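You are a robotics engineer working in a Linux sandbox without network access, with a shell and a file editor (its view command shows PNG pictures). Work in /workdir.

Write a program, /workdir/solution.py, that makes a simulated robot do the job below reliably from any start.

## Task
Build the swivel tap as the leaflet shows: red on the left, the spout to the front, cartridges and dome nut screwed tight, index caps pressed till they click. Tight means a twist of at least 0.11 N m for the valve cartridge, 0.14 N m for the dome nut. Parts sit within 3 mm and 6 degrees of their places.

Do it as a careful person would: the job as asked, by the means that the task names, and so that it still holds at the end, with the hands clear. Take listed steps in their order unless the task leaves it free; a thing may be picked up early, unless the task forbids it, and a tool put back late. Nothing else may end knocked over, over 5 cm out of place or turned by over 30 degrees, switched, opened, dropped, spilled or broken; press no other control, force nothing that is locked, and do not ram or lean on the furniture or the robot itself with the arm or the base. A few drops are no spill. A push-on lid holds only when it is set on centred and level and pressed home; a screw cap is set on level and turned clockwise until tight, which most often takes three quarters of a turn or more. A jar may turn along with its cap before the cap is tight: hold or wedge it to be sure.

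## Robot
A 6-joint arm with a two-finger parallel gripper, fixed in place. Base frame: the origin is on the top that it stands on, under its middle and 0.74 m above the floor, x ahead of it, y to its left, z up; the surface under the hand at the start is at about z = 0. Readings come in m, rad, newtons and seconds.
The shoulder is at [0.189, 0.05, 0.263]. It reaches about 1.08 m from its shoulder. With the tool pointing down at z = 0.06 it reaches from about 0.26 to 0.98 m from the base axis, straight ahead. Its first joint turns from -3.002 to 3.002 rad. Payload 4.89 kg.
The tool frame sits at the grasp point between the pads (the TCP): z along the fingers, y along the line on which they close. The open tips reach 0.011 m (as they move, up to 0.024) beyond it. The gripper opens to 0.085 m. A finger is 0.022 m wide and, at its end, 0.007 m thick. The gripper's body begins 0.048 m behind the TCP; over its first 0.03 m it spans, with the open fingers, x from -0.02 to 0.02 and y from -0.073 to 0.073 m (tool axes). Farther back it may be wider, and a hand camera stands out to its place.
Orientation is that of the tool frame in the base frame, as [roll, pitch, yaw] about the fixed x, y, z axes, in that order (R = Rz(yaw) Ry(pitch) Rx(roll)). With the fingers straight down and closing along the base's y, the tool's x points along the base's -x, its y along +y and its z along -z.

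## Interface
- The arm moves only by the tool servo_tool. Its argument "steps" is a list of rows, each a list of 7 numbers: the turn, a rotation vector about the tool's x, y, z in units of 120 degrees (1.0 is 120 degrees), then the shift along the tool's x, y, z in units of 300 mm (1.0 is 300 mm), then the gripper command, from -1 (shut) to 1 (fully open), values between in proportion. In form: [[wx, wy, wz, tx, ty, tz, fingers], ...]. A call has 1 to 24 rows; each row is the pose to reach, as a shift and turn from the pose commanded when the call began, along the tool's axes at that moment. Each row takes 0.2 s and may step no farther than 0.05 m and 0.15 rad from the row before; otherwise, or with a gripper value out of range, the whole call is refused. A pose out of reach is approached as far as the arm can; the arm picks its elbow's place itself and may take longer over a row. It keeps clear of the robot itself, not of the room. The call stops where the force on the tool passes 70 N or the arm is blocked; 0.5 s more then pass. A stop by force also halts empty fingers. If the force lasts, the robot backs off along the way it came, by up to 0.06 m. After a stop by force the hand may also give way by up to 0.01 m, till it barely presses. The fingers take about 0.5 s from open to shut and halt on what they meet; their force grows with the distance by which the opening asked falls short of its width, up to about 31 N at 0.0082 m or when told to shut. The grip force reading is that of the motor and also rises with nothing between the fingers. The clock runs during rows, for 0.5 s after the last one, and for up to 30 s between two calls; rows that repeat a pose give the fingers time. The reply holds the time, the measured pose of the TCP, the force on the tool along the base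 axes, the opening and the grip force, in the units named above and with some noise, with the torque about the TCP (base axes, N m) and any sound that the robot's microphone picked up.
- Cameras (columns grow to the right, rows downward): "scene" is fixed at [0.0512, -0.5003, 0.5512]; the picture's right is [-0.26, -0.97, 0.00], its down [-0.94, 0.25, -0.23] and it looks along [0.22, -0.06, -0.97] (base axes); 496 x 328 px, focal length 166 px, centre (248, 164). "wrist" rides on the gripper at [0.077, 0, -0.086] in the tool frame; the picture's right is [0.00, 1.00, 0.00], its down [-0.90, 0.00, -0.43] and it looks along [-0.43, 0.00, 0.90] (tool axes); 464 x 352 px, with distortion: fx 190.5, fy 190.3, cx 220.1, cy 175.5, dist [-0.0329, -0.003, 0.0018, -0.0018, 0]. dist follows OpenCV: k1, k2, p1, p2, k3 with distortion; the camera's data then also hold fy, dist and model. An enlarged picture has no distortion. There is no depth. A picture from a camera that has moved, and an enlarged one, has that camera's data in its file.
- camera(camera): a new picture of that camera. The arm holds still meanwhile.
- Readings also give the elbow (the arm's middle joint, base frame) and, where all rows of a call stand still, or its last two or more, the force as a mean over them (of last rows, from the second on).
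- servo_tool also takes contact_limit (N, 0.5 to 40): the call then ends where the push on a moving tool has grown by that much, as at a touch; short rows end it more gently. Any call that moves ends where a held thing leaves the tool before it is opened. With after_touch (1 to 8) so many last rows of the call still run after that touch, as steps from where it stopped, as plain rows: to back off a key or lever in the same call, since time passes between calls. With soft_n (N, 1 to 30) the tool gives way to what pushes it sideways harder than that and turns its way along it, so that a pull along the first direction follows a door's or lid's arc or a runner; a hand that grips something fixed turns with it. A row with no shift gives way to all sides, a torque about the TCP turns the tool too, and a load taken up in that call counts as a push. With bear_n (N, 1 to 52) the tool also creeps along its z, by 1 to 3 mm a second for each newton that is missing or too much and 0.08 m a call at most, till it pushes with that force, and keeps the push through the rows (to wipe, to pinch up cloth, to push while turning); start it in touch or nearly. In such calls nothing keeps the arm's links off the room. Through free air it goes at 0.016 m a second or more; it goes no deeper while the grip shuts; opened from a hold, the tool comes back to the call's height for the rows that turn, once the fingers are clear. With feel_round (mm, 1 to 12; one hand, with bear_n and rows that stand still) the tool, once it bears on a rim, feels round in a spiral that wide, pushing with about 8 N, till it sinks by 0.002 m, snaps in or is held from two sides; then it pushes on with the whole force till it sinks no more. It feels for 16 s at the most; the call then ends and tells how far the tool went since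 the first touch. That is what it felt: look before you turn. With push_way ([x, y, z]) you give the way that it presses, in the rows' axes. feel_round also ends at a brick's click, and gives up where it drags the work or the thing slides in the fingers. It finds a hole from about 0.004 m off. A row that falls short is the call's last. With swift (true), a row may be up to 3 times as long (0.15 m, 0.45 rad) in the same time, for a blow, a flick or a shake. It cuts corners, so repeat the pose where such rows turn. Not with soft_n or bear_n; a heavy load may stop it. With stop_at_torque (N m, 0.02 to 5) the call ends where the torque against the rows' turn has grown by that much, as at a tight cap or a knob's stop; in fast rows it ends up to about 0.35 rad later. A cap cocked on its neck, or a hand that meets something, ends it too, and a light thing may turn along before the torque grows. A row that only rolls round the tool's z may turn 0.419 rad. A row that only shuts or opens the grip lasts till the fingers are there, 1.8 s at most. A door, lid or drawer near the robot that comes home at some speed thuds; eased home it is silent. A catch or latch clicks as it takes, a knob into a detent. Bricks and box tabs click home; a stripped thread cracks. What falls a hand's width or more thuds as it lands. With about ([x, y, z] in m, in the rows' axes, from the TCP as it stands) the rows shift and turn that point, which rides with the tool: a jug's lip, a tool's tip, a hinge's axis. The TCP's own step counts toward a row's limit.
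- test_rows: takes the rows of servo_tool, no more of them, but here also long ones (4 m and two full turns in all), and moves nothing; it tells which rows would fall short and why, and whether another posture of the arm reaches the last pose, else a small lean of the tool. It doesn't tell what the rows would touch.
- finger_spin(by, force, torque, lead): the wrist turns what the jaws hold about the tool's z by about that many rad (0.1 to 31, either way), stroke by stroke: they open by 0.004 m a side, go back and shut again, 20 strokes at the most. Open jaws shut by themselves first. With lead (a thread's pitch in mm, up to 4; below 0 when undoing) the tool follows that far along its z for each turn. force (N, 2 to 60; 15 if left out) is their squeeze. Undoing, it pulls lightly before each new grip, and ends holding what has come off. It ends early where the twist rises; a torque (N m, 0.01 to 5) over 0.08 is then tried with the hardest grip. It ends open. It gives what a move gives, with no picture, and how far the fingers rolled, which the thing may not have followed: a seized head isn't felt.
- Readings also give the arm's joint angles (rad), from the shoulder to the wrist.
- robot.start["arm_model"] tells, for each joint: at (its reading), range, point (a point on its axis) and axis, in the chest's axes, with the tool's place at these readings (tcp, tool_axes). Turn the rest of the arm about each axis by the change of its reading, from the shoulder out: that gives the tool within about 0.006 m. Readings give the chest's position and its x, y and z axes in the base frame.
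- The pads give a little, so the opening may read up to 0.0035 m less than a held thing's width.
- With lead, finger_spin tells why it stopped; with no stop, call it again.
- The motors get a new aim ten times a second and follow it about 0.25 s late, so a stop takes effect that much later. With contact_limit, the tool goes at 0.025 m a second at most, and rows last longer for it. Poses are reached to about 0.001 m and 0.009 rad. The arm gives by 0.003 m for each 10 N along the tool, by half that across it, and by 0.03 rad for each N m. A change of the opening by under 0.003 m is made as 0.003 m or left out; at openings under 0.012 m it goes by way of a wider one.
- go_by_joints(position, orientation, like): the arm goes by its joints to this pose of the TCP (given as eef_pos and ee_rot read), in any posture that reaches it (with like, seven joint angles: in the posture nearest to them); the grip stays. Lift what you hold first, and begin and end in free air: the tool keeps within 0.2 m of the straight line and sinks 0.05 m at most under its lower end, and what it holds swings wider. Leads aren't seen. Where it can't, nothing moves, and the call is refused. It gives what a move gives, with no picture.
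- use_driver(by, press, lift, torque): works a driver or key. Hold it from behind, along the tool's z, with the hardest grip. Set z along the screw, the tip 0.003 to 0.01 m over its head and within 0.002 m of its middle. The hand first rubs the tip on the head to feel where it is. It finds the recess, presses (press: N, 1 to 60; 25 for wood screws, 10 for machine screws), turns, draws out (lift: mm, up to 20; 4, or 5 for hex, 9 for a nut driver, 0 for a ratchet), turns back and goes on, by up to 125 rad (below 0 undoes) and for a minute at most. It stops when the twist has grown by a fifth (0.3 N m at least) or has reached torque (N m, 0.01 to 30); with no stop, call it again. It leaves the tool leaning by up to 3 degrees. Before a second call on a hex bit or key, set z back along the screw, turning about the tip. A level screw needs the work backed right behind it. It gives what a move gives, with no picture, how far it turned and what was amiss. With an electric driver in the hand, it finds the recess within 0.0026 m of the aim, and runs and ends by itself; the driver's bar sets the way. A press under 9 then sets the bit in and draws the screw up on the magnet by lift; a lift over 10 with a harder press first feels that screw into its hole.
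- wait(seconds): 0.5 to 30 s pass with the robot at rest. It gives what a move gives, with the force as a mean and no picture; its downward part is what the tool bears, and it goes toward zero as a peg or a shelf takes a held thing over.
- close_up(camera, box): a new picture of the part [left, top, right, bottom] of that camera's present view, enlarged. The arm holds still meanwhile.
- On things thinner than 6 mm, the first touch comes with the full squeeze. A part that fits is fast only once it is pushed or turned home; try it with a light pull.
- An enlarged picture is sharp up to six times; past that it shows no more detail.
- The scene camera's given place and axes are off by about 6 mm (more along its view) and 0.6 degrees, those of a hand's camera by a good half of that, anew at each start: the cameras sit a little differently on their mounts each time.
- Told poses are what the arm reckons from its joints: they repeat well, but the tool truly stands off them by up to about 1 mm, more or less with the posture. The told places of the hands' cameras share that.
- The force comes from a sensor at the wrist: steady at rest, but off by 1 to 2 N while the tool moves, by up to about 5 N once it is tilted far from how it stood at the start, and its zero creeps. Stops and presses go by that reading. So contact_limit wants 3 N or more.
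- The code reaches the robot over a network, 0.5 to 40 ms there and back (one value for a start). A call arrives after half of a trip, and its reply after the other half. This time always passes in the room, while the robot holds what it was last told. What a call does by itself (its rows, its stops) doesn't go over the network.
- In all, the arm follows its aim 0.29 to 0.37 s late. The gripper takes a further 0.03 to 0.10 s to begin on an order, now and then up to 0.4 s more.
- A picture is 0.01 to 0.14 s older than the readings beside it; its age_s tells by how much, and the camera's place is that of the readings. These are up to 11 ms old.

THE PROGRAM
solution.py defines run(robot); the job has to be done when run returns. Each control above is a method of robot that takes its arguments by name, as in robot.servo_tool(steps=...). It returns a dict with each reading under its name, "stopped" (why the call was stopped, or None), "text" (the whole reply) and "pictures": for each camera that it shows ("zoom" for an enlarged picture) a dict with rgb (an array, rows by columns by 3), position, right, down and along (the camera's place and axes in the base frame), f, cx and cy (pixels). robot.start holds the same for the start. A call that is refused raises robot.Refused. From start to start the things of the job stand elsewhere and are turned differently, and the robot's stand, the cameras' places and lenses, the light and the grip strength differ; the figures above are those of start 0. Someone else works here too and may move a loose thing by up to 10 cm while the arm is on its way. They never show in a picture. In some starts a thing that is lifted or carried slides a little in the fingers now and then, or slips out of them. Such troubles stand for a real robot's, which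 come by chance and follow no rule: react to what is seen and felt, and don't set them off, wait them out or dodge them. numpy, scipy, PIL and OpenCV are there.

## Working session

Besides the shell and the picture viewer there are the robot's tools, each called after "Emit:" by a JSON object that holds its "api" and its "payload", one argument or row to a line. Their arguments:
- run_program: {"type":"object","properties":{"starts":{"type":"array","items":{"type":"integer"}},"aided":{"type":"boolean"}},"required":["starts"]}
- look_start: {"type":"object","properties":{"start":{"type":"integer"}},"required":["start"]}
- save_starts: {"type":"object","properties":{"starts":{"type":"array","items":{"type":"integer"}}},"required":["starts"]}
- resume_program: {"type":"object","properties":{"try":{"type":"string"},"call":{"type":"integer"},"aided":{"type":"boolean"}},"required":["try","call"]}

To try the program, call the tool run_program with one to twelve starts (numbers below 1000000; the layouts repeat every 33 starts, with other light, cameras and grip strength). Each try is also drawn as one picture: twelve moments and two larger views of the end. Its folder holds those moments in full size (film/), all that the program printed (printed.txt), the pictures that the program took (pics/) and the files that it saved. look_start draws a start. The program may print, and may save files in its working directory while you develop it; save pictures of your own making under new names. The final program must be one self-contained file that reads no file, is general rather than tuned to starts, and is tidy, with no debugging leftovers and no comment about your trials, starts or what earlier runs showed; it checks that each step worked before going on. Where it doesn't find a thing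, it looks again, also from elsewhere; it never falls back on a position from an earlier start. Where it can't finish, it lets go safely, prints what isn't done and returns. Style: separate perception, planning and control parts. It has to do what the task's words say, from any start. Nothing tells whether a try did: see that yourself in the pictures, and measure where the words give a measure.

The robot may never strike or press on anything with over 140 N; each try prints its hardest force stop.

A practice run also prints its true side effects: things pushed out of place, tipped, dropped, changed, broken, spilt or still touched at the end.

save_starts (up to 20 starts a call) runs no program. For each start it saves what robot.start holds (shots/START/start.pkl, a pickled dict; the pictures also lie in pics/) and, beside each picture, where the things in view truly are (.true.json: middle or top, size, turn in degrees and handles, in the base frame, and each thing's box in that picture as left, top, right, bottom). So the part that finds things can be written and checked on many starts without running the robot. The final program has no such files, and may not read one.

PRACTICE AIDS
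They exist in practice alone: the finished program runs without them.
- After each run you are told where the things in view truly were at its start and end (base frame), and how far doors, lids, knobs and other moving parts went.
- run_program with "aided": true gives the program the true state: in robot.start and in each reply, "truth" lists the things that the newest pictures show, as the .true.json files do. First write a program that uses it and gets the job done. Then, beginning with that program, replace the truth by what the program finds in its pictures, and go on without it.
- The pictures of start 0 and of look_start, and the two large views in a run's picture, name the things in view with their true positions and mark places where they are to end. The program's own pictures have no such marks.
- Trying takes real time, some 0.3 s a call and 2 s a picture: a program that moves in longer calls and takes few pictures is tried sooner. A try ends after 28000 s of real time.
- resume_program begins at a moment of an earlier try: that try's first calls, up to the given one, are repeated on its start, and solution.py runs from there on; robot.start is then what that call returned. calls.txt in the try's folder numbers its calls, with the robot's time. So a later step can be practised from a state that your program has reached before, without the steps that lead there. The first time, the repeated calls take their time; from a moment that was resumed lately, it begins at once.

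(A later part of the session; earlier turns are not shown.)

View /workdir/tmp/a.png

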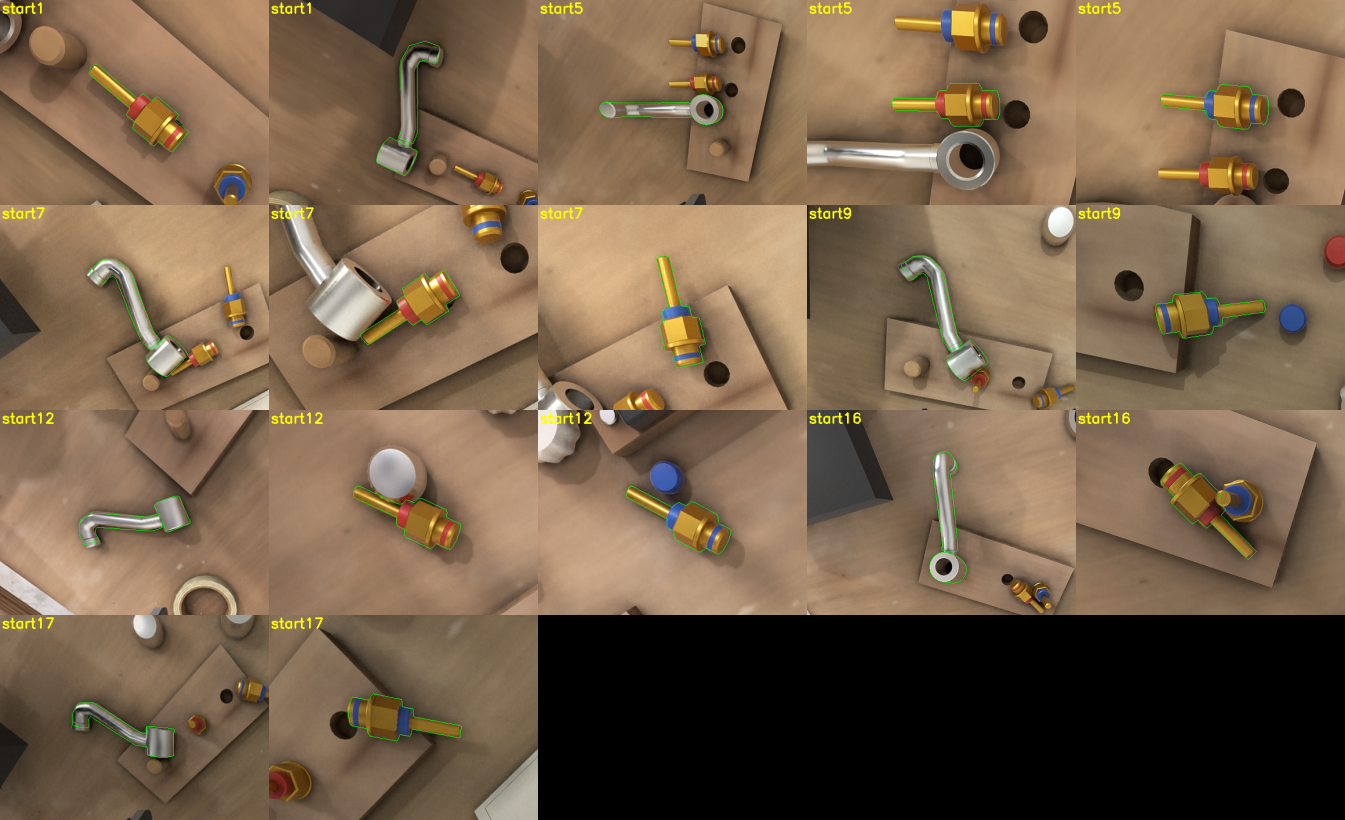

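```bash
cd /workdir && ls && wc -l dev/src/*.py dev/src_021/*.py && cat dev/build.sh && cat dev/trace.py && cat dev/inject.py
```

```text
__pycache__
dev
pics
runs
shots
solution.py
start0
tmp
    90 dev/src/00_head.py
   169 dev/src/10_kit.py
   164 dev/src/20_view.py
   237 dev/src/22_rims.py
   293 dev/src/24_parts.py
   177 dev/src/30_plan.py
   231 dev/src/32_choose.py
   174 dev/src/40_control.py
   449 dev/src/50_job.py
    90 dev/src_021/00_head.py
   151 dev/src_021/10_kit.py
   164 dev/src_021/20_view.py
   237 dev/src_021/22_rims.py
   264 dev/src_021/24_parts.py
   177 dev/src_021/30_plan.py
   231 dev/src_021/32_choose.py
   174 dev/src_021/40_control.py
   449 dev/src_021/50_job.py
  3921 total
#!/bin/bash
# usage: build.sh [tail.py]
cd /workdir/dev
cat src/[0-9]*.py > sol.py
if [ -n "$1" ]; then cat sol.py $1 > ../solution.py; else cp sol.py ../solution.py; fi
python3 -m py_compile ../solution.py && wc -l ../solution.py


import pickle as _pk, time as _tm, traceback as _tb
_LOG=open('log.txt','w')
def _log(*a): print(*a,file=_LOG,flush=True)
def _f(x,k=1e3): return np.round(np.asarray(x,float)*k,1).tolist()
class Rec:
    def __init__(s,r): s._r=r; s.pics=[]; s.start=r.start; s.Refused=r.Refused; s.truth=r.start.get('truth',[]); s.n=0; s.w=r.start['opening']; s.t=0; s.tag=[]
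    def __getattr__(s,n):
        f=getattr(s._r,n)
        def g(**k):
            rep=f(**k); s.n+=1
            if 'truth' in rep and rep.get('pictures'): s.truth=rep['truth']
            if n=='test_rows':
                if 'row' in str(rep.get('would fall short','')): _log('      #%d refused'%s.n,str(rep['would fall short'])[:110])
            elif 'eef_pos' in rep:
                s.w=rep['opening']; s.t=rep['t']
                heard=[l for l in rep['text'].splitlines() if l.startswith(('heard','fingers rolled','the tool went'))]
                o={a:b for a,b in k.items() if a!='steps'}
                _log('      #%d %.0fs'%(s.n,rep['t']),n[:6],len(k.get('steps',[])),o or '',_f(rep['eef_pos']),'F',rep['force'],'w',_f(rep['opening']),rep['grip_force'],*heard,(rep['stopped'] or '')[:130].replace('the force on the tool changed by as much as was asked; the commanded pose now lies on the row\'s line, as far along as the tool got','touch')[:130])
            if n in('camera','close_up'):
                for c,p in rep.get('pictures',{}).items(): s.pics.append({**p,'rgb':cv2.imencode('.png',p['rgb'])[1],'tag':'/'.join(s.tag),'w':s.w,'n':s.n,'truth':rep.get('truth')})
            return rep
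        return g
def _d(a):
    if isinstance(a,Part): return f'<{a.kind.name} {_f(a.frame.p)} lean {np.degrees(lean(a.frame)):.1f} yaw {np.degrees(bearing(a.frame.R[:,0])):.1f} s {a.score:.2f}>'
    if isinstance(a,Kind): return a.name
    if isinstance(a,Grip): return f'<grip {a.use} {_f(a.opening)} tilt {np.degrees(np.arccos(np.clip(-a.hold.R[2,2],-1,1))):.0f}>'
    if isinstance(a,Option): return f'<opt {a.cost:.2f} {_f(a.above.p)} {_d(a.grip)}>'
    if isinstance(a,str): return a
    return ''
def _wrap(name):
    f=getattr(Job,name)
    def g(self,*a,**k):
        r=self.arm.robot; r.tag.append(name); t=_tm.process_time()
        if name not in('go','look_closely','look_in_hand'): _log('  '*len(r.tag)+name,*map(_d,a))
        try: out=f(self,*a,**k)
        except Trouble as e: _log('  '*len(r.tag)+'!! '+name,e); raise
        finally: r.tag.pop()
        if name in('go','look_closely'): _log('  '*len(r.tag)+'  '+name,'#%d'%r.n,*map(_d,a),'->',_d(out),'%.1fs'%(_tm.process_time()-t))
        if name=='look_closely' and r.truth:
            c=a[0].frame.to_base([0.0615,0,0.0305] if a[0].kind is SPOUT else [0,0,a[0].kind.height/2]); u=min(r.truth,key=lambda u:np.linalg.norm(u['centre']-c)); _log('          truth',u['name'],u['centre'],u['yaw'],u['tilt'])
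        if name=='survey':
            for p in self.bench.loose: _log('       ',_d(p))
        if name=='calibrate': _log('     mount',_f(self.camera.mount.p-CAMERA_MOUNT.p),'body',_f(self.bench.body.p),np.degrees(bearing(self.bench.body.R[:,0])))
        return out
    setattr(Job,name,g)
for _n in 'go_high take_again aim_spout swing_spout grasp look_in_hand build go withdraw find_tap calibrate survey look_closely make_room fetch pick set_down let_go recover line_up set_on fasten press_home check_seat'.split():
    if hasattr(Job,_n): _wrap(_n)
_locate=locate_held
def locate_held(view,part):
    o=_locate(view,part); d=(o.frame.p-part.frame.p)@view.tool.R
    _log('          held #%d'%_R[0].n,_d(part),'->',_d(o),'moved',_f(d),'SLID' if np.linalg.norm(d)>2*MM or o.score<0.85 else '')
    return o
_aim=find_tube
def find_tube(views,hub,*a):
    o=_aim(views,hub,*a)
    if a: _log('          spout',_d(o),[(u['yaw'],u['tilt']) for u in _R[0].truth if 'spout' in u['name']])
    return o
_ly=find_lying
def find_lying(*a,**k):
    o=_ly(*a,**k); _log('          lying',_d(o),'centre',_f(o.frame.to_base([0.0615,0,0.0305] if o.kind is SPOUT else [0,0,o.kind.height/2])),[(u['centre'],u['yaw'],u['tilt']) for u in _R[0].truth if o.kind.name.split()[-1] in u['name']]); return o
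_R=[]
def run(robot):
    robot=Rec(robot); _R[:]=[robot]; job=Job(robot)
    try: job.run()
    except Exception: _log(_tb.format_exc()); print(_tb.format_exc()[-600:])
    finally:
        b=job.bench.body
        _pk.dump(dict(pics=robot.pics,body=None if b is None else tuple(b),mount=tuple(job.camera.mount)),open('d.pkl','wb'))
        print('calls',robot.n,'t',robot.t,'cpu',round(_tm.process_time()))


# ---- practice only: lets go of a carried part after a set path length ----
class Inject:
    def __init__(s,r): s._r=r; s.start=r.start; s.Refused=r.Refused; s.left=None; s.where=None; s.width=0.04
    def __getattr__(s,n): return getattr(s._r,n)
    def servo_tool(s,steps,**k):
        if s.left is None or steps[0][6]>-0.99: return s._r.servo_tool(steps=steps,**k)
        P=np.array([[0,0,0]]+[r[3:6] for r in steps])*0.3; c=np.cumsum(np.linalg.norm(np.diff(P,axis=0),axis=1))
        if c[-1]<s.left: s.left-=c[-1]; return s._r.servo_tool(steps=steps,**k)
        i=int(np.argmax(c>=s.left)); s.left=None
        g=min(1.0,2*(s.width+0.012)/0.085-1)
        rows=[list(r) for r in steps[:i+3]]
        for r in rows[i:]: r[6]=g
        rep=s._r.servo_tool(steps=rows); s.where=rep['eef_pos']
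        rep=s._r.servo_tool(steps=[[0,0,0,0,0,0,-1]]*3); rep=dict(rep); rep['stopped']='stopped: the held thing left the tool (injected)'
        return rep
```

```bash
cd /workdir && cat dev/src/00_head.py dev/src/10_kit.py dev/src/20_view.py
```

```text
"""Build the swivel tap from its loose parts, in the order of the leaflet.

The file has five sections: the kit's measures, perception, planning, control and the job.
Lengths are in m and angles in rad, in the robot's base frame unless something else is said.
"""
from dataclasses import dataclass
from functools import lru_cache
from itertools import islice, product
from typing import NamedTuple

import cv2
import numpy as np
from scipy import ndimage
from scipy.optimize import least_squares, minimize
from scipy.spatial.transform import Rotation

MM = 1e-3
UP = np.array([0.0, 0.0, 1.0])


class Pose(NamedTuple):
    """A frame: its origin, and its axes as the columns of a matrix."""
    p: np.ndarray
    R: np.ndarray

    def to_base(self, points):
        return np.asarray(points, float) @ self.R.T + self.p

    def to_local(self, points):
        return (np.asarray(points, float) - self.p) @ self.R

    def carry(self, local):
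        """The pose in the base frame of a pose given in this frame."""
        return Pose(self.to_base(local.p), self.R @ local.R)

    def inverse(self):
        return Pose(-self.p @ self.R, self.R.T)

    def shifted(self, shift):
        return Pose(self.p + shift, self.R)

    def at_height(self, z):
        return Pose(point(self.p, z), self.R)


def point(xy, z):
    return np.array([xy[0], xy[1], z], float)


def heading(angle):
    """Level unit vectors at these angles."""
    angle = np.asarray(angle, float)
    return np.stack([np.cos(angle), np.sin(angle), np.zeros_like(angle)], -1)


def bearing(vector):
    return np.arctan2(vector[1], vector[0])


def turn(rotation_vector):
    return Rotation.from_rotvec(rotation_vector).as_matrix()


def turn_between(R0, R1):
    """The rotation vector from R0 to R1, in the axes of R0."""
    return Rotation.from_matrix(R0.T @ R1).as_rotvec()


def wrap(angle, period=2 * np.pi):
    return (angle + period / 2) % period - period / 2


def unit(vectors):
    return vectors / np.linalg.norm(vectors, axis=-1, keepdims=True)


def lean(frame):
    """The angle between a frame's z axis and the vertical."""
    return np.arccos(np.clip(frame.R[2, 2], -1, 1))


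def gap(a, b):
    """Level distance between two points."""
    return np.hypot(a[0] - b[0], a[1] - b[1])


def circle(count):
    return heading(np.arange(count) * 2 * np.pi / count)


# ======================================================================================
# The kit and the hand
# ======================================================================================

@dataclass(frozen=True, eq=False)
class Kind:
    """A sort of part. Each is round about its z axis; its heights count from its foot."""
    name: str
    steps: tuple         # (radius, height) up to which it is that thick, from the foot on
    rims: tuple          # (radius, height) of each sharp circle that shows from above
    held_rims: tuple     # the same as it shows aslant, between the fingers
    bands: tuple         # (look, inner radius, outer radius, height) of what shows from above
    rests: tuple         # heights of the foot over the table at which it may stand waiting
    shows: float         # share of its rims that shows on the tap, more than the tap has without it
    width: float         # across the place where it is gripped
    tips: float          # height of the fingertips in the grip
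    entry: float         # height of the foot over the table where it first meets the tap
    set_on: float        # the same when it is set on, before it is screwed, pressed or let go
    seat: float          # the same when it is home

    @property
    def radius(self):
        return max(radius for radius, _ in self.steps)

    @property
    def height(self):
        return self.steps[-1][1]


def _kind(name, steps, rims, bands, shows, held_rims=None, rests=(0,), **measures):
    """A Kind from measures in mm."""
    def metres(values):
        return tuple(value * MM for value in values)

    return Kind(name, *(tuple(map(metres, circles)) for circles in (steps, rims, held_rims or rims)),
                tuple((look, *metres(sizes)) for look, *sizes in bands), metres(rests), shows,
                **{key: value * MM for key, value in measures.items()})


COLOURS = ('red', 'blue')
CARTRIDGE = {
    colour: _kind(f'{colour} cartridge', steps=[(9, 12), (13.5, 29), (9, 37), (4, 70)],
                  rims=[(9, 37), (4, 69.5)], held_rims=[(9, 36.5), (3, 70)],
                  bands=[(colour, 4.5, 8, 37), ('golden', 0, 2.5, 70), ('plain', 15, 19, 37)],
                  shows=0.8, width=22, tips=15, entry=74, set_on=68, seat=62, rests=(6, 0))
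    for colour in COLOURS}
BASE_RING = _kind('base ring', steps=[(24, 10)], rims=[(22.45, 10), (15.6, 10)],
                  bands=[('grey', 16.5, 21.5, 10), ('not grey', 0, 12, 10)],
                  shows=0.72, width=47, tips=1.5, entry=132, set_on=61, seat=58)
BEARING_RING = _kind('bearing ring', steps=[(19, 9)],
                     rims=[(19, 9), (10.45, 9)], held_rims=[(18, 9), (10.45, 8), (19, 1)],
                     bands=[('pale', 12, 17.5, 9), ('not grey', 0, 7, 9)],
                     shows=0.53, width=38, tips=1.5, entry=116, set_on=58, seat=58)
SHROUD = _kind('shroud', steps=[(21, 30)], rims=[(19, 30), (9.65, 30)],
               bands=[('grey', 11, 18, 30), ('not grey', 0, 7, 30)],
               shows=0.75, width=42, tips=12, entry=132, set_on=68, seat=68)
SPOUT = _kind('spout', steps=[(18, 37)], rims=[(17, 37), (10.35, 37), (18, 36)],
              bands=[('grey', 11.5, 16.5, 37), ('not grey', 0, 7, 37)],
              shows=0.62, width=36, tips=29, entry=116, set_on=67, seat=67, rests=(18, 0))
HANDLE = _kind('handle', steps=[(23, 24)], rims=[(20, 24), (4.45, 24)],
               bands=[('pale', 6, 19, 24), ('not pale', 26, 30, 24), ('not pale', 0, 2.5, 24)],
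               shows=0.63, width=45, tips=4, entry=132, set_on=99, seat=99)
NUT = _kind('dome nut', steps=[(17, 20.5)], rims=[(14, 20.5)],
            bands=[('grey', 0, 12, 20.5), ('not grey', 17, 21, 20.5)],
            shows=0.65, width=33, tips=4, entry=116, set_on=115, seat=104.5)
CAP = {
    colour: _kind(f'{colour} cap', steps=[(9.5, 13)],
                  rims=[(8, 13), (9.4, 10), (9.3, 0)], held_rims=[(8, 13), (9.1, 0)],
                  bands=[(colour, 0, 7, 13), ('plain', 13, 17, 13)],
                  shows=0.45, width=19, tips=2, entry=132, set_on=125, seat=123)
    for colour in COLOURS}

# The middle line of the spout's tube, in the spout's frame, where it points along x.
TUBE = np.array([(x, 0, z) for x, z in [(24, 18), (36, 18.5), (48, 24), (60, 29.5), (72, 35), (84, 41), (96, 46.5),
                                        (108, 52), (121, 51), (130, 41), (132, 27)]]) * MM
TUBE_RADIUS = 9.5 * MM
NOSE_DIP, TUBE_SAG = np.radians(8.5), np.radians(4)    # on the table: standing, and lying on its side

# The stand, in its own frame: x from the blue cartridge to the red one.
STAND_HALF, STAND_TOP = (110 * MM, 50 * MM), 18 * MM
STAND_PLACES = {'blue': -75 * MM, 'red': -20 * MM, 'peg': 60 * MM}
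PEG_RADIUS, PEG_TOP = 9 * MM, 53 * MM

# The body, in its own frame: x to the right as seen from the front, y to the back.
STATION = {'red': -76 * MM, 'middle': 0.0, 'blue': 76 * MM}
DOT_FRONT, DOT_RADIUS = 43.2 * MM, 8 * MM
BOARD_TOP, DECK_TOP, BAR_TOP, SOCKET_TOP, STUD_TOP = 20 * MM, 36 * MM, 58 * MM, 74 * MM, 116 * MM
BOARD_HALF, DECK_HALF, BAR_HALF = (143 * MM, 61 * MM), (131 * MM, 58 * MM), (101 * MM, 26 * MM)
SOCKET_RIMS = (14.3 * MM, 10.5 * MM)
STUD_RIM = 5 * MM
FITTINGS = {'red': (15 * MM, SOCKET_TOP), 'middle': (10 * MM, STUD_TOP), 'blue': (15 * MM, SOCKET_TOP)}

# The leaflet's steps: what goes on which station.
STEPS = [(CARTRIDGE['red'], 'red'), (CARTRIDGE['blue'], 'blue'),
         (BASE_RING, 'red'), (BASE_RING, 'blue'), (BEARING_RING, 'middle'),
         (SHROUD, 'red'), (SHROUD, 'blue'), (SPOUT, 'middle'),
         (HANDLE, 'red'), (HANDLE, 'blue'), (NUT, 'middle'),
         (CAP['red'], 'red'), (CAP['blue'], 'blue')]

# Pitch in mm and twist in N m of what is screwed; the twist leaves a margin over what is asked.
THREADS = {CARTRIDGE['red']: (2.0, 0.2), CARTRIDGE['blue']: (2.0, 0.2), NUT: (1.75, 0.22)}

# The hand, in the tool frame.
FULL_OPENING = 85 * MM
CAMERA_MOUNT = Pose(np.array([0.0768, 0.0, -0.0862]),
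                    Rotation.from_euler('xyz', [-0.4446, 0.0, np.pi / 2]).as_matrix())


def tip_reach(opening):
    """How far the fingertips stand out beyond the TCP; they swing forward as they close."""
    return np.interp(opening / MM, [8, 19, 28, 38, 48, 58, 70, 85],
                     [24.3, 24.1, 23.6, 22.9, 21.3, 19.5, 16.0, 10.8]) * MM


@lru_cache
def solids(kind):
    """The convex pieces that make up a part, each as two rings of points in its frame."""
    ring, bottoms = circle(16), [0.0] + [height for _, height in kind.steps]
    pieces = [(ring * radius + bottom * UP, ring * radius + top * UP)
              for (radius, top), bottom in zip(kind.steps, bottoms)]
    if kind is SPOUT:
        side = np.array([0.0, 1.0, 0.0])
        rings = [place + TUBE_RADIUS * ring @ [side, np.cross(way, side), way]
                 for place, way in zip(TUBE, unit(np.gradient(TUBE, axis=0)))]
        pieces += zip(rings, rings[1:])
    return np.reshape(pieces, (len(pieces), -1, 3))


@dataclass(eq=False)
class Part:
    """A part where it was seen or put: the frame of its foot, with z along its axis."""
    kind: Kind
    frame: Pose
    score: float = 1.0

    @property
    def top(self):
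        """The middle of its first rim."""
        return self.frame.to_base(self.kind.rims[0][1] * UP)

    @property
    def lies(self):
        return lean(self.frame) > 0.5

    @property
    def middle(self):
        return self.frame.to_base(solids(self.kind).mean((0, 1)))

    def surface(self):
        """Points spread over its outside."""
        points = [circle(16) * radius + z * UP for radius, height in self.kind.steps
                  for z in np.linspace(0, height, 4)]
        if self.kind is SPOUT:
            points += [TUBE + TUBE_RADIUS * way for way in (*np.eye(3), *-np.eye(3))]
        return self.frame.to_base(np.concatenate(points))

    def posts(self):
        """Upright cylinders from the table up that enclose it, as (place, radius, top)."""
        if lean(self.frame) < 0.2:
            posts = [(self.frame.p, radius, self.frame.p[2] + height) for radius, height in self.kind.steps]
        else:
            balls = [(self.frame.to_base(z * UP), radius) for radius, height in self.kind.steps
                     for z in np.linspace(0.2, 0.8, 3) * height]
            posts = [(place, radius, place[2] + radius) for place, radius in balls]
        if self.kind is SPOUT:
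            posts += [(place, TUBE_RADIUS, place[2] + TUBE_RADIUS) for place in self.frame.to_base(TUBE)]
        return posts


# ======================================================================================
# Perception
# ======================================================================================

def ramp(value, low, high):
    """0 at low, 1 at high, level beyond both."""
    return np.clip((value - low) / (high - low), 0.0, 1.0)


def tints(rgb):
    """How red (against green) and how yellow (against blue) colours are, whatever the light."""
    total = rgb.sum(-1) + 20.0
    return (rgb[..., 0] - rgb[..., 1]) / total, (rgb[..., 1] - rgb[..., 2]) / total


def likeness(rgb, colour):
    """From 0 to 1, how much colours look like red or blue plastic, or like brass."""
    red, yellow = tints(rgb)
    if colour == 'red':
        return ramp(red - 1.5 * np.maximum(yellow, 0), 0.06, 0.2)
    if colour == 'blue':
        return ramp(-yellow - red, 0.04, 0.18)
    return ramp(yellow, 0.14, 0.22)


class View:
    """A picture and the camera that took it."""

    def __init__(self, picture, mount=CAMERA_MOUNT, hand=None):
        self.rgb = np.asarray(picture['rgb'], np.float32)
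        self.focal = np.array([picture['f'], picture.get('fy', picture['f'])])
        self.centre = np.array([picture['cx'], picture['cy']])
        self.distortion = picture.get('dist')
        axes = np.stack([picture['right'], picture['down'], picture['along']], 1)
        axes = Rotation.from_matrix(axes).as_matrix() @ CAMERA_MOUNT.R.T
        self.tool = Pose(np.array(picture['position']) - axes @ CAMERA_MOUNT.p, axes)
        self.set_mount(mount)
        self.clear = np.ones(self.rgb.shape[:2], np.float32)
        self.covers = []    # (radius, top) of what stands on the axis of the part that is looked at
        if hand is not None:
            self._blank(hand)

    def set_mount(self, mount):
        self.camera = Pose(self.tool.to_base(mount.p), self.tool.R @ mount.R)

    def _blank(self, blocks):
        """Marks what the hand's own blocks (corners in the tool frame) hide."""
        for corners in blocks:
            pixels = self.project(self.tool.to_base(corners), bend=False)
            if np.isfinite(pixels).all():
                cv2.fillConvexPoly(self.clear, cv2.convexHull(pixels.astype(np.int32)), 0.0)
        margin = 2 * int(0.015 * self.focal[0]) + 1
        self.clear = cv2.erode(self.clear, np.ones((margin, margin), np.uint8))

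    def project(self, points, bend=True):
        """Pixels of points; not a number for those behind the camera."""
        local = self.camera.to_local(points)
        depth = np.where(local[..., 2] > 0.01, local[..., 2], np.nan)
        x, y = local[..., 0] / depth, local[..., 1] / depth
        if bend and self.distortion is not None:
            k1, k2, p1, p2, k3 = self.distortion
            r2 = np.minimum(x * x + y * y, 4.0)
            scale = 1 + r2 * (k1 + r2 * (k2 + r2 * k3))
            x, y = (x * scale + 2 * p1 * x * y + p2 * (r2 + 2 * x * x),
                    y * scale + p1 * (r2 + 2 * y * y) + 2 * p2 * x * y)
        return np.stack([x, y], -1) * self.focal + self.centre

    def sample(self, points, image=None):
        """Values of the picture (or of an image like it) at points; not a number where unseen."""
        image = self.rgb if image is None else image
        pixels = np.clip(np.nan_to_num(self.project(points), nan=-9.0) - 0.5, -9, 9999).astype(np.float32)
        count = pixels.size // 2
        sheet = np.resize(pixels, (count // 256 + 1, 256, 2))
        values = cv2.remap(image, sheet, None, cv2.INTER_LINEAR).astype(np.float32)
        values[cv2.remap(self.clear, sheet, None, cv2.INTER_LINEAR) < 0.999] = np.nan
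        return values.reshape(-1, *image.shape[2:])[:count].reshape(pixels.shape[:-1] + image.shape[2:])


class Grid:
    """Square cells over a patch of a frame's xy plane."""

    def __init__(self, frame, half, cell):
        self.frame, self.cell = frame, cell
        self.middle = np.round(np.array([half[1], half[0]]) / cell).astype(int)
        rows, columns = np.indices(2 * self.middle + 1)
        self.floor = self.place(rows, columns)

    def place(self, row, column):
        x, y = (column - self.middle[1]) * self.cell, (row - self.middle[0]) * self.cell
        return self.frame.to_base(np.stack([x, y, np.zeros_like(x)], -1))

    def index(self, points):
        local = self.frame.to_local(points)
        return local[..., 1] / self.cell + self.middle[0], local[..., 0] / self.cell + self.middle[1]

    def level(self, z):
        return self.floor + z * self.frame.R[:, 2]


def level_frame(xy, angle=0.0):
    return Pose(point(xy, 0.0), turn(angle * UP))


def mean_seen(values, otherwise=0.0):
    """The mean over the last axis, with what is unseen counted as `otherwise`."""
    return np.where(np.isnan(values), otherwise, values).mean(-1)


# ---- the body ------------------------------------------------------------------------

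def find_body(view):
    """The frame of the body in a view, and how well it matches, from 0 to 1.

    The body is a dark deck under a bright bar with three brass fittings. The front is told by
    the coloured dots, as far as they show.
    """
    light = view.rgb.mean(-1)
    brass = likeness(view.rgb, 'brass')
    red, yellow = tints(view.rgb)
    grey = ramp(red + yellow, 0.13, 0.07)
    dark = ramp(light / np.median(light), 0.75, 0.5)
    outline = [(x, y) for x in np.linspace(-0.115, 0.115, 7) for y in (-0.047, 0.047)]
    outline += [(x, y) for x in (-0.12, 0.12) for y in (-0.02, 0.02)]
    around = [(x, y) for x in (-0.1, 0.0, 0.1) for y in (-0.12, 0.12)] + [(-0.2, 0), (0.2, 0)]
    cues = [
        (dark, [(x, y, DECK_TOP) for x, y in outline]),
        (grey * (1 - dark), [(x, y, BAR_TOP) for x in (-0.04, 0.04) for y in (-0.012, 0.012)]),
        (brass, [(STATION['red'], 0, SOCKET_TOP) + 0.012 * way for way in circle(6)]),
        (brass, [(STATION['blue'], 0, SOCKET_TOP) + 0.012 * way for way in circle(6)]),
        (brass, [(0, 0, z) for z in np.linspace(0.07, 0.11, 4)]),
        (1 - dark, [(x, y, 0.0) for x, y in around]),
    ]
    grid = Grid(level_frame((0, 0)), (1.1, 1.1), 4 * MM)
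    post = np.nan_to_num(view.sample(grid.level(0.09), brass))
    seeds = grid.floor[post > 0.25]
    if len(seeds) == 0:
        return None, 0.0
    seeds = seeds[::len(seeds) // 1500 + 1]
    best = (0.0, None)
    for angle in np.arange(0, np.pi, np.radians(3)):
        R = turn(angle * UP)
        fits = [mean_seen(view.sample(seeds[:, None] + np.array(points) @ R.T, image), 0.2)
                for image, points in cues]
        match = np.exp(np.mean(np.log(np.array(fits) + 0.1), 0)) - 0.1
        if match.max() > best[0]:
            best = (match.max(), level_frame(seeds[match.argmax()], angle))
    match, body = best
    if body is None:
        return None, 0.0
    turned = level_frame(body.p, bearing(-body.R[:, 0]))
    return max(body, turned, key=lambda frame: dots_shown(view, frame)), match


def dot_place(body, colour):
    return body.to_base([STATION[colour], -DOT_FRONT, DECK_TOP])


def dots_shown(view, body):
    """How plainly the red and the blue dot show where this body frame has them, from 0 to 1."""
    patch = np.concatenate([circle(8) * r for r in (2 * MM, 5 * MM)])
    return np.mean([mean_seen(likeness(view.sample(dot_place(body, colour) + patch), colour))
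                    for colour in COLOURS])
```

```bash
cd /workdir && cat dev/src/22_rims.py
```

```text
# ---- circles -------------------------------------------------------------------------

def edge_channels(rgb):
    """Brightness and two tints, scaled so that a step of 0.1 is a plain edge in any of them."""
    red, yellow = tints(rgb)
    return np.stack([0.5 * np.log(rgb.mean(-1) + 15.0), 1.5 * red, 1.5 * yellow], -1)


def ring_offsets(radius, cell):
    """Offsets from the middle of a square kernel that holds a circle, as complex numbers."""
    span = np.arange(-int(radius / cell) - 2, int(radius / cell) + 3) * cell
    return span[None, :] + 1j * span[:, None]


def correlate(image, kernel):
    return cv2.filter2D(image.astype(np.float32), -1, kernel.astype(np.float32), borderType=cv2.BORDER_CONSTANT)


class Plan:
    """A view redrawn as seen from straight above, true to scale at one height."""

    def __init__(self, view, grid, z):
        self.cell = grid.cell
        rgb = view.sample(grid.level(z))
        seen = np.isfinite(rgb[..., 0]).astype(np.float32)
        self.seen = cv2.erode(seen, np.ones((7, 7), np.uint8))
        self.rgb = np.nan_to_num(rgb)
        smooth = cv2.GaussianBlur(edge_channels(self.rgb), (0, 0), 0.9)
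        along_y, along_x = np.gradient(smooth, axis=(0, 1))
        doubled = ((along_x + 1j * along_y) ** 2).sum(-1)
        self.edges = doubled / (np.abs(doubled) + 0.012 ** 2) * self.seen

    def rim(self, radius):
        """For each cell, how much of a circle of this radius shows round it, up to 1."""
        offsets = ring_offsets(radius, self.cell)
        weight = np.exp(-0.5 * ((np.abs(offsets) - radius) / (0.6 * self.cell)) ** 2)
        kernel = weight / weight.sum() * np.exp(2j * np.angle(offsets))
        return correlate(self.edges.real, kernel.real) + correlate(self.edges.imag, kernel.imag)

    def band(self, image, inner, outer):
        """For each cell, the mean of an image over a ring-shaped band round it."""
        distance = np.abs(ring_offsets(outer, self.cell))
        kernel = (distance >= inner) & (distance <= outer)
        return correlate(image * self.seen, kernel / kernel.sum())


def even_contrast(profiles):
    """Like edge_channels for rows of colours, but so that blur leaves an edge in its place."""
    light = (profiles + 15.0) ** 1.4
    red, green, blue = np.moveaxis(0.36 * light / light.mean((1, 2), keepdims=True), -1, 0)
    return np.stack([(red + green + blue) / 3, red - green, green - blue], -1)


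def open_ways(eye, covers, radius, height):
    """The ways from the axis in which no higher cylinder (radius, height) hides a rim from the eye."""
    ways = circle(64)
    for other_radius, other_height in covers:
        if other_height > height:
            places = ways * radius + height * UP
            shares = np.linspace(0.1, 1, 10)[:, None, None] * (other_height - height) / (eye[2] - height)
            crossings = places + (eye - places) * shares
            ways = ways[np.hypot(crossings[..., 0], crossings[..., 1]).min(0) > other_radius + 0.2 * MM]
    return ways


def trace_rims(view, frame, rims, window):
    """The edges that lie nearest to a part's rims, as rows of (place, radius, height); the number
    of places where edges are due; and the share of those that is in view."""
    steps = np.linspace(-2 * window, 2 * window, 41)
    covers = [*rims, *((radius, top - frame.p[2]) for radius, top in view.covers)]
    found, seen = [], []
    for radius, height in rims:
        ways = open_ways(frame.to_local(view.camera.p), covers, radius, height)
        if len(ways) == 0:
            continue
        places = frame.to_base(ways[:, None] * (radius + steps)[:, None] + height * UP)
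        profiles = view.sample(places)
        visible = np.isfinite(profiles).all((1, 2))
        slope = ndimage.gaussian_filter1d(even_contrast(np.nan_to_num(profiles)), 2.5, axis=1, order=1, mode='nearest')
        strength = np.linalg.norm(slope, axis=-1) * 2.5 * np.sqrt(2 * np.pi)
        inner = strength[:, 1:-1]
        peaks = (inner > strength[:, :-2]) & (inner >= strength[:, 2:]) & (inner > 0.025)
        merit = peaks * np.sqrt(inner) * np.exp(-0.5 * (steps[1:-1] / window) ** 2)
        for row in np.flatnonzero(visible & (merit.max(1) > 0)):
            k = merit[row].argmax() + 1
            before, peak, after = strength[row, k - 1:k + 2]
            fraction = 0.5 * (before - after) / (before - 2 * peak + after)
            place = places[row, k] + fraction * (places[row, k + 1] - places[row, k])
            found.append([*place, radius, height])
        seen.extend(visible)
    return np.array(found).reshape(-1, 5), len(seen), np.mean(seen or [0])


def rim_errors(view, frame, edges):
    """How far traced edges lie outside the rims of a part with this frame."""
    eye = frame.to_local(view.camera.p)
    rays = frame.to_local(edges[:, :3]) - eye
    hits = eye + rays * ((edges[:, 4] - eye[2]) / rays[:, 2])[:, None]
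    return np.hypot(hits[:, 0], hits[:, 1]) - edges[:, 3]


def fit_rims(views, frame_of, spread, rims, windows=(1.5 * MM, 0.8 * MM, 0.6 * MM)):
    """Fits a part's rims to the edges in some views.

    frame_of turns the unknowns into the part's frame; they start at zero and are expected to stay
    within about `spread`. Gives the frame and the share of the rims that lies on edges.
    """
    spread = np.asarray(spread, float)
    unknowns = np.zeros(len(spread))
    for window in windows:
        traced = [(view, *trace_rims(view, frame_of(unknowns), rims, window)) for view in views]
        traced = [(view, edges, due * max(seen, 0.7)) for view, edges, due, seen in traced if seen >= 0.4]
        if sum(len(edges) for _, edges, _ in traced) < 16:
            return frame_of(unknowns), 0.0

        def misses(x):
            frame = frame_of(x)
            return np.concatenate([rim_errors(view, frame, edges) for view, edges, _ in traced]) / window

        def errors(x):
            miss = misses(x)
            return np.concatenate([0.6 * np.sign(miss) * np.sqrt(np.log1p((miss / 0.3) ** 2)), x / spread])

        unknowns = least_squares(errors, unknowns, x_scale=spread).x
    on_edge = np.exp(-(misses(unknowns) / 0.85) ** 2).sum()
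    return frame_of(unknowns), on_edge / sum(due for _, _, due in traced)


def slid(frame):
    """The frames that differ from this one by a shift across its z axis."""
    return lambda x: Pose(frame.to_base(point(x, 0)), frame.R)


def slid_and_tipped(frame, height):
    """The frames that differ from this one by any shift, and by a tilt about a point of its axis."""
    def frame_of(x):
        R = frame.R @ turn(point(x[3:], 0))
        return Pose(frame.to_base(x[:3] + height * UP) - height * R[:, 2], R)

    return frame_of


def search_rims(view, frame, rims, search):
    """The frame within `search` across the z axis of this one where the rims fit, and how well."""
    grid = Grid(frame, np.full(2, search + rims[0][0] + 4 * MM), 0.6 * MM)
    plans = {height: Plan(view, grid, height) for height in {h for _, h in rims}}
    response = sum(plans[height].rim(radius) for radius, height in rims)
    response[np.linalg.norm(grid.floor - frame.p, axis=-1) > search] = -np.inf
    start = Pose(grid.floor.reshape(-1, 3)[response.argmax()], frame.R)
    return fit_rims([view], slid(start), (3 * MM, 3 * MM), rims)


def locate(view, part, search, shifts=(0.0,)):
    """A part as a close view shows it, near where it is expected.

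    It is taken to have the expected height and tilt unless plainly different ones fit better;
    those are sought from each of the shifts along its axis. Height shows by size, so it is less
    sure for a small part.
    """
    rims = part.kind.rims
    best = Part(part.kind, *search_rims(view, part.frame, rims, search))
    to_beat = max(best.score + 0.04, 0.65)
    for shift in shifts:
        start, _ = search_rims(view, part.frame.shifted(shift * part.frame.R[:, 2]), rims, search)
        frame, fit = fit_rims([view], slid_and_tipped(start, rims[0][1]), (3 * MM,) * 3 + (0.1, 0.1), rims,
                              (2.5 * MM, 1.5 * MM, 0.8 * MM, 0.6 * MM))
        change = part.frame.inverse().carry(frame)
        if fit > to_beat and (abs(change.p[2]) > (5 * MM) ** 2 / rims[0][0] or lean(change) > np.radians(1.5)):
            best, to_beat = Part(part.kind, frame, fit), fit
    return best


def locate_held(view, part):
    """A part as it shows between the fingers: it may have slid along the pads or tipped between them."""
    rims, pivot, axes = part.kind.held_rims, part.top, view.tool.R

    def pinched(slide):
        def frame_of(x):
            R = turn(x[3] * axes[:, 1])
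            return Pose(pivot + axes @ (x[:3] + slide) + R @ (part.frame.p - pivot), R @ part.frame.R)

        return frame_of

    best = Part(part.kind, part.frame, 0.0)
    for along, across in product((0, 3, 6, 10, 14), (0, 3, -3)):
        frame, fit = fit_rims([view], pinched(np.array([across, 0, along]) * MM), (2 * MM, 0.5 * MM, 2 * MM, 0.03),
                              rims, (2 * MM, 1.2 * MM, 0.8 * MM, 0.6 * MM))
        if fit > best.score + 0.03:
            best = Part(part.kind, frame, fit)
        if best.score > 0.88:
            break
    return best


# ---- the camera's mount --------------------------------------------------------------

BODY_MARKS = ([((STATION[colour], -DOT_FRONT, DECK_TOP), [(DOT_RADIUS, 0.0)]) for colour in COLOURS]
              + [((STATION[colour], 0.0, SOCKET_TOP), [(r, 0.0) for r in SOCKET_RIMS]) for colour in COLOURS]
              + [((0.0, 0.0, STUD_TOP), [(STUD_RIM, 0.0)])])


def sight_marks(view, body, search):
    """The marks of the bare body that a view shows, as (view, place on the body, pixel)."""
    sightings = []
    for mark, rims in BODY_MARKS:
        frame, fit = search_rims(view, Pose(body.to_base(mark), body.R), rims, min(search, 1.5 * rims[0][0]))
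        if fit > 0.5:
            sightings.append((view, np.array(mark), view.project(frame.p)))
    return sightings


def solve_mount(sightings, body):
    """The camera's true mount and the body's frame that explain the sightings best, and the
    typical error that is left."""
    spread = np.array([4 * MM] * 3 + [0.008] * 3 + [0.02, 0.02, 0.1])

    def unpack(x):
        mount = Pose(CAMERA_MOUNT.p + x[:3], turn(x[3:6]) @ CAMERA_MOUNT.R)
        return mount, level_frame(body.p[:2] + x[6:8], bearing(body.R[:, 0]) + x[8])

    def misses(x):
        mount, frame = unpack(x)
        result = []
        for view, mark, pixel in sightings:
            view.set_mount(mount)
            place = frame.to_base(mark)
            result.append((view.project(place) - pixel) / view.focal * np.linalg.norm(place - view.camera.p))
        return np.array(result)

    def errors(x):
        return np.concatenate([misses(x).ravel() / (0.25 * MM), x / spread])

    x = least_squares(errors, np.zeros(9), loss='soft_l1', x_scale=spread).x
    x = least_squares(errors, x, loss='cauchy', x_scale=spread).x
    return (*unpack(x), np.median(np.linalg.norm(misses(x), axis=1)))
```

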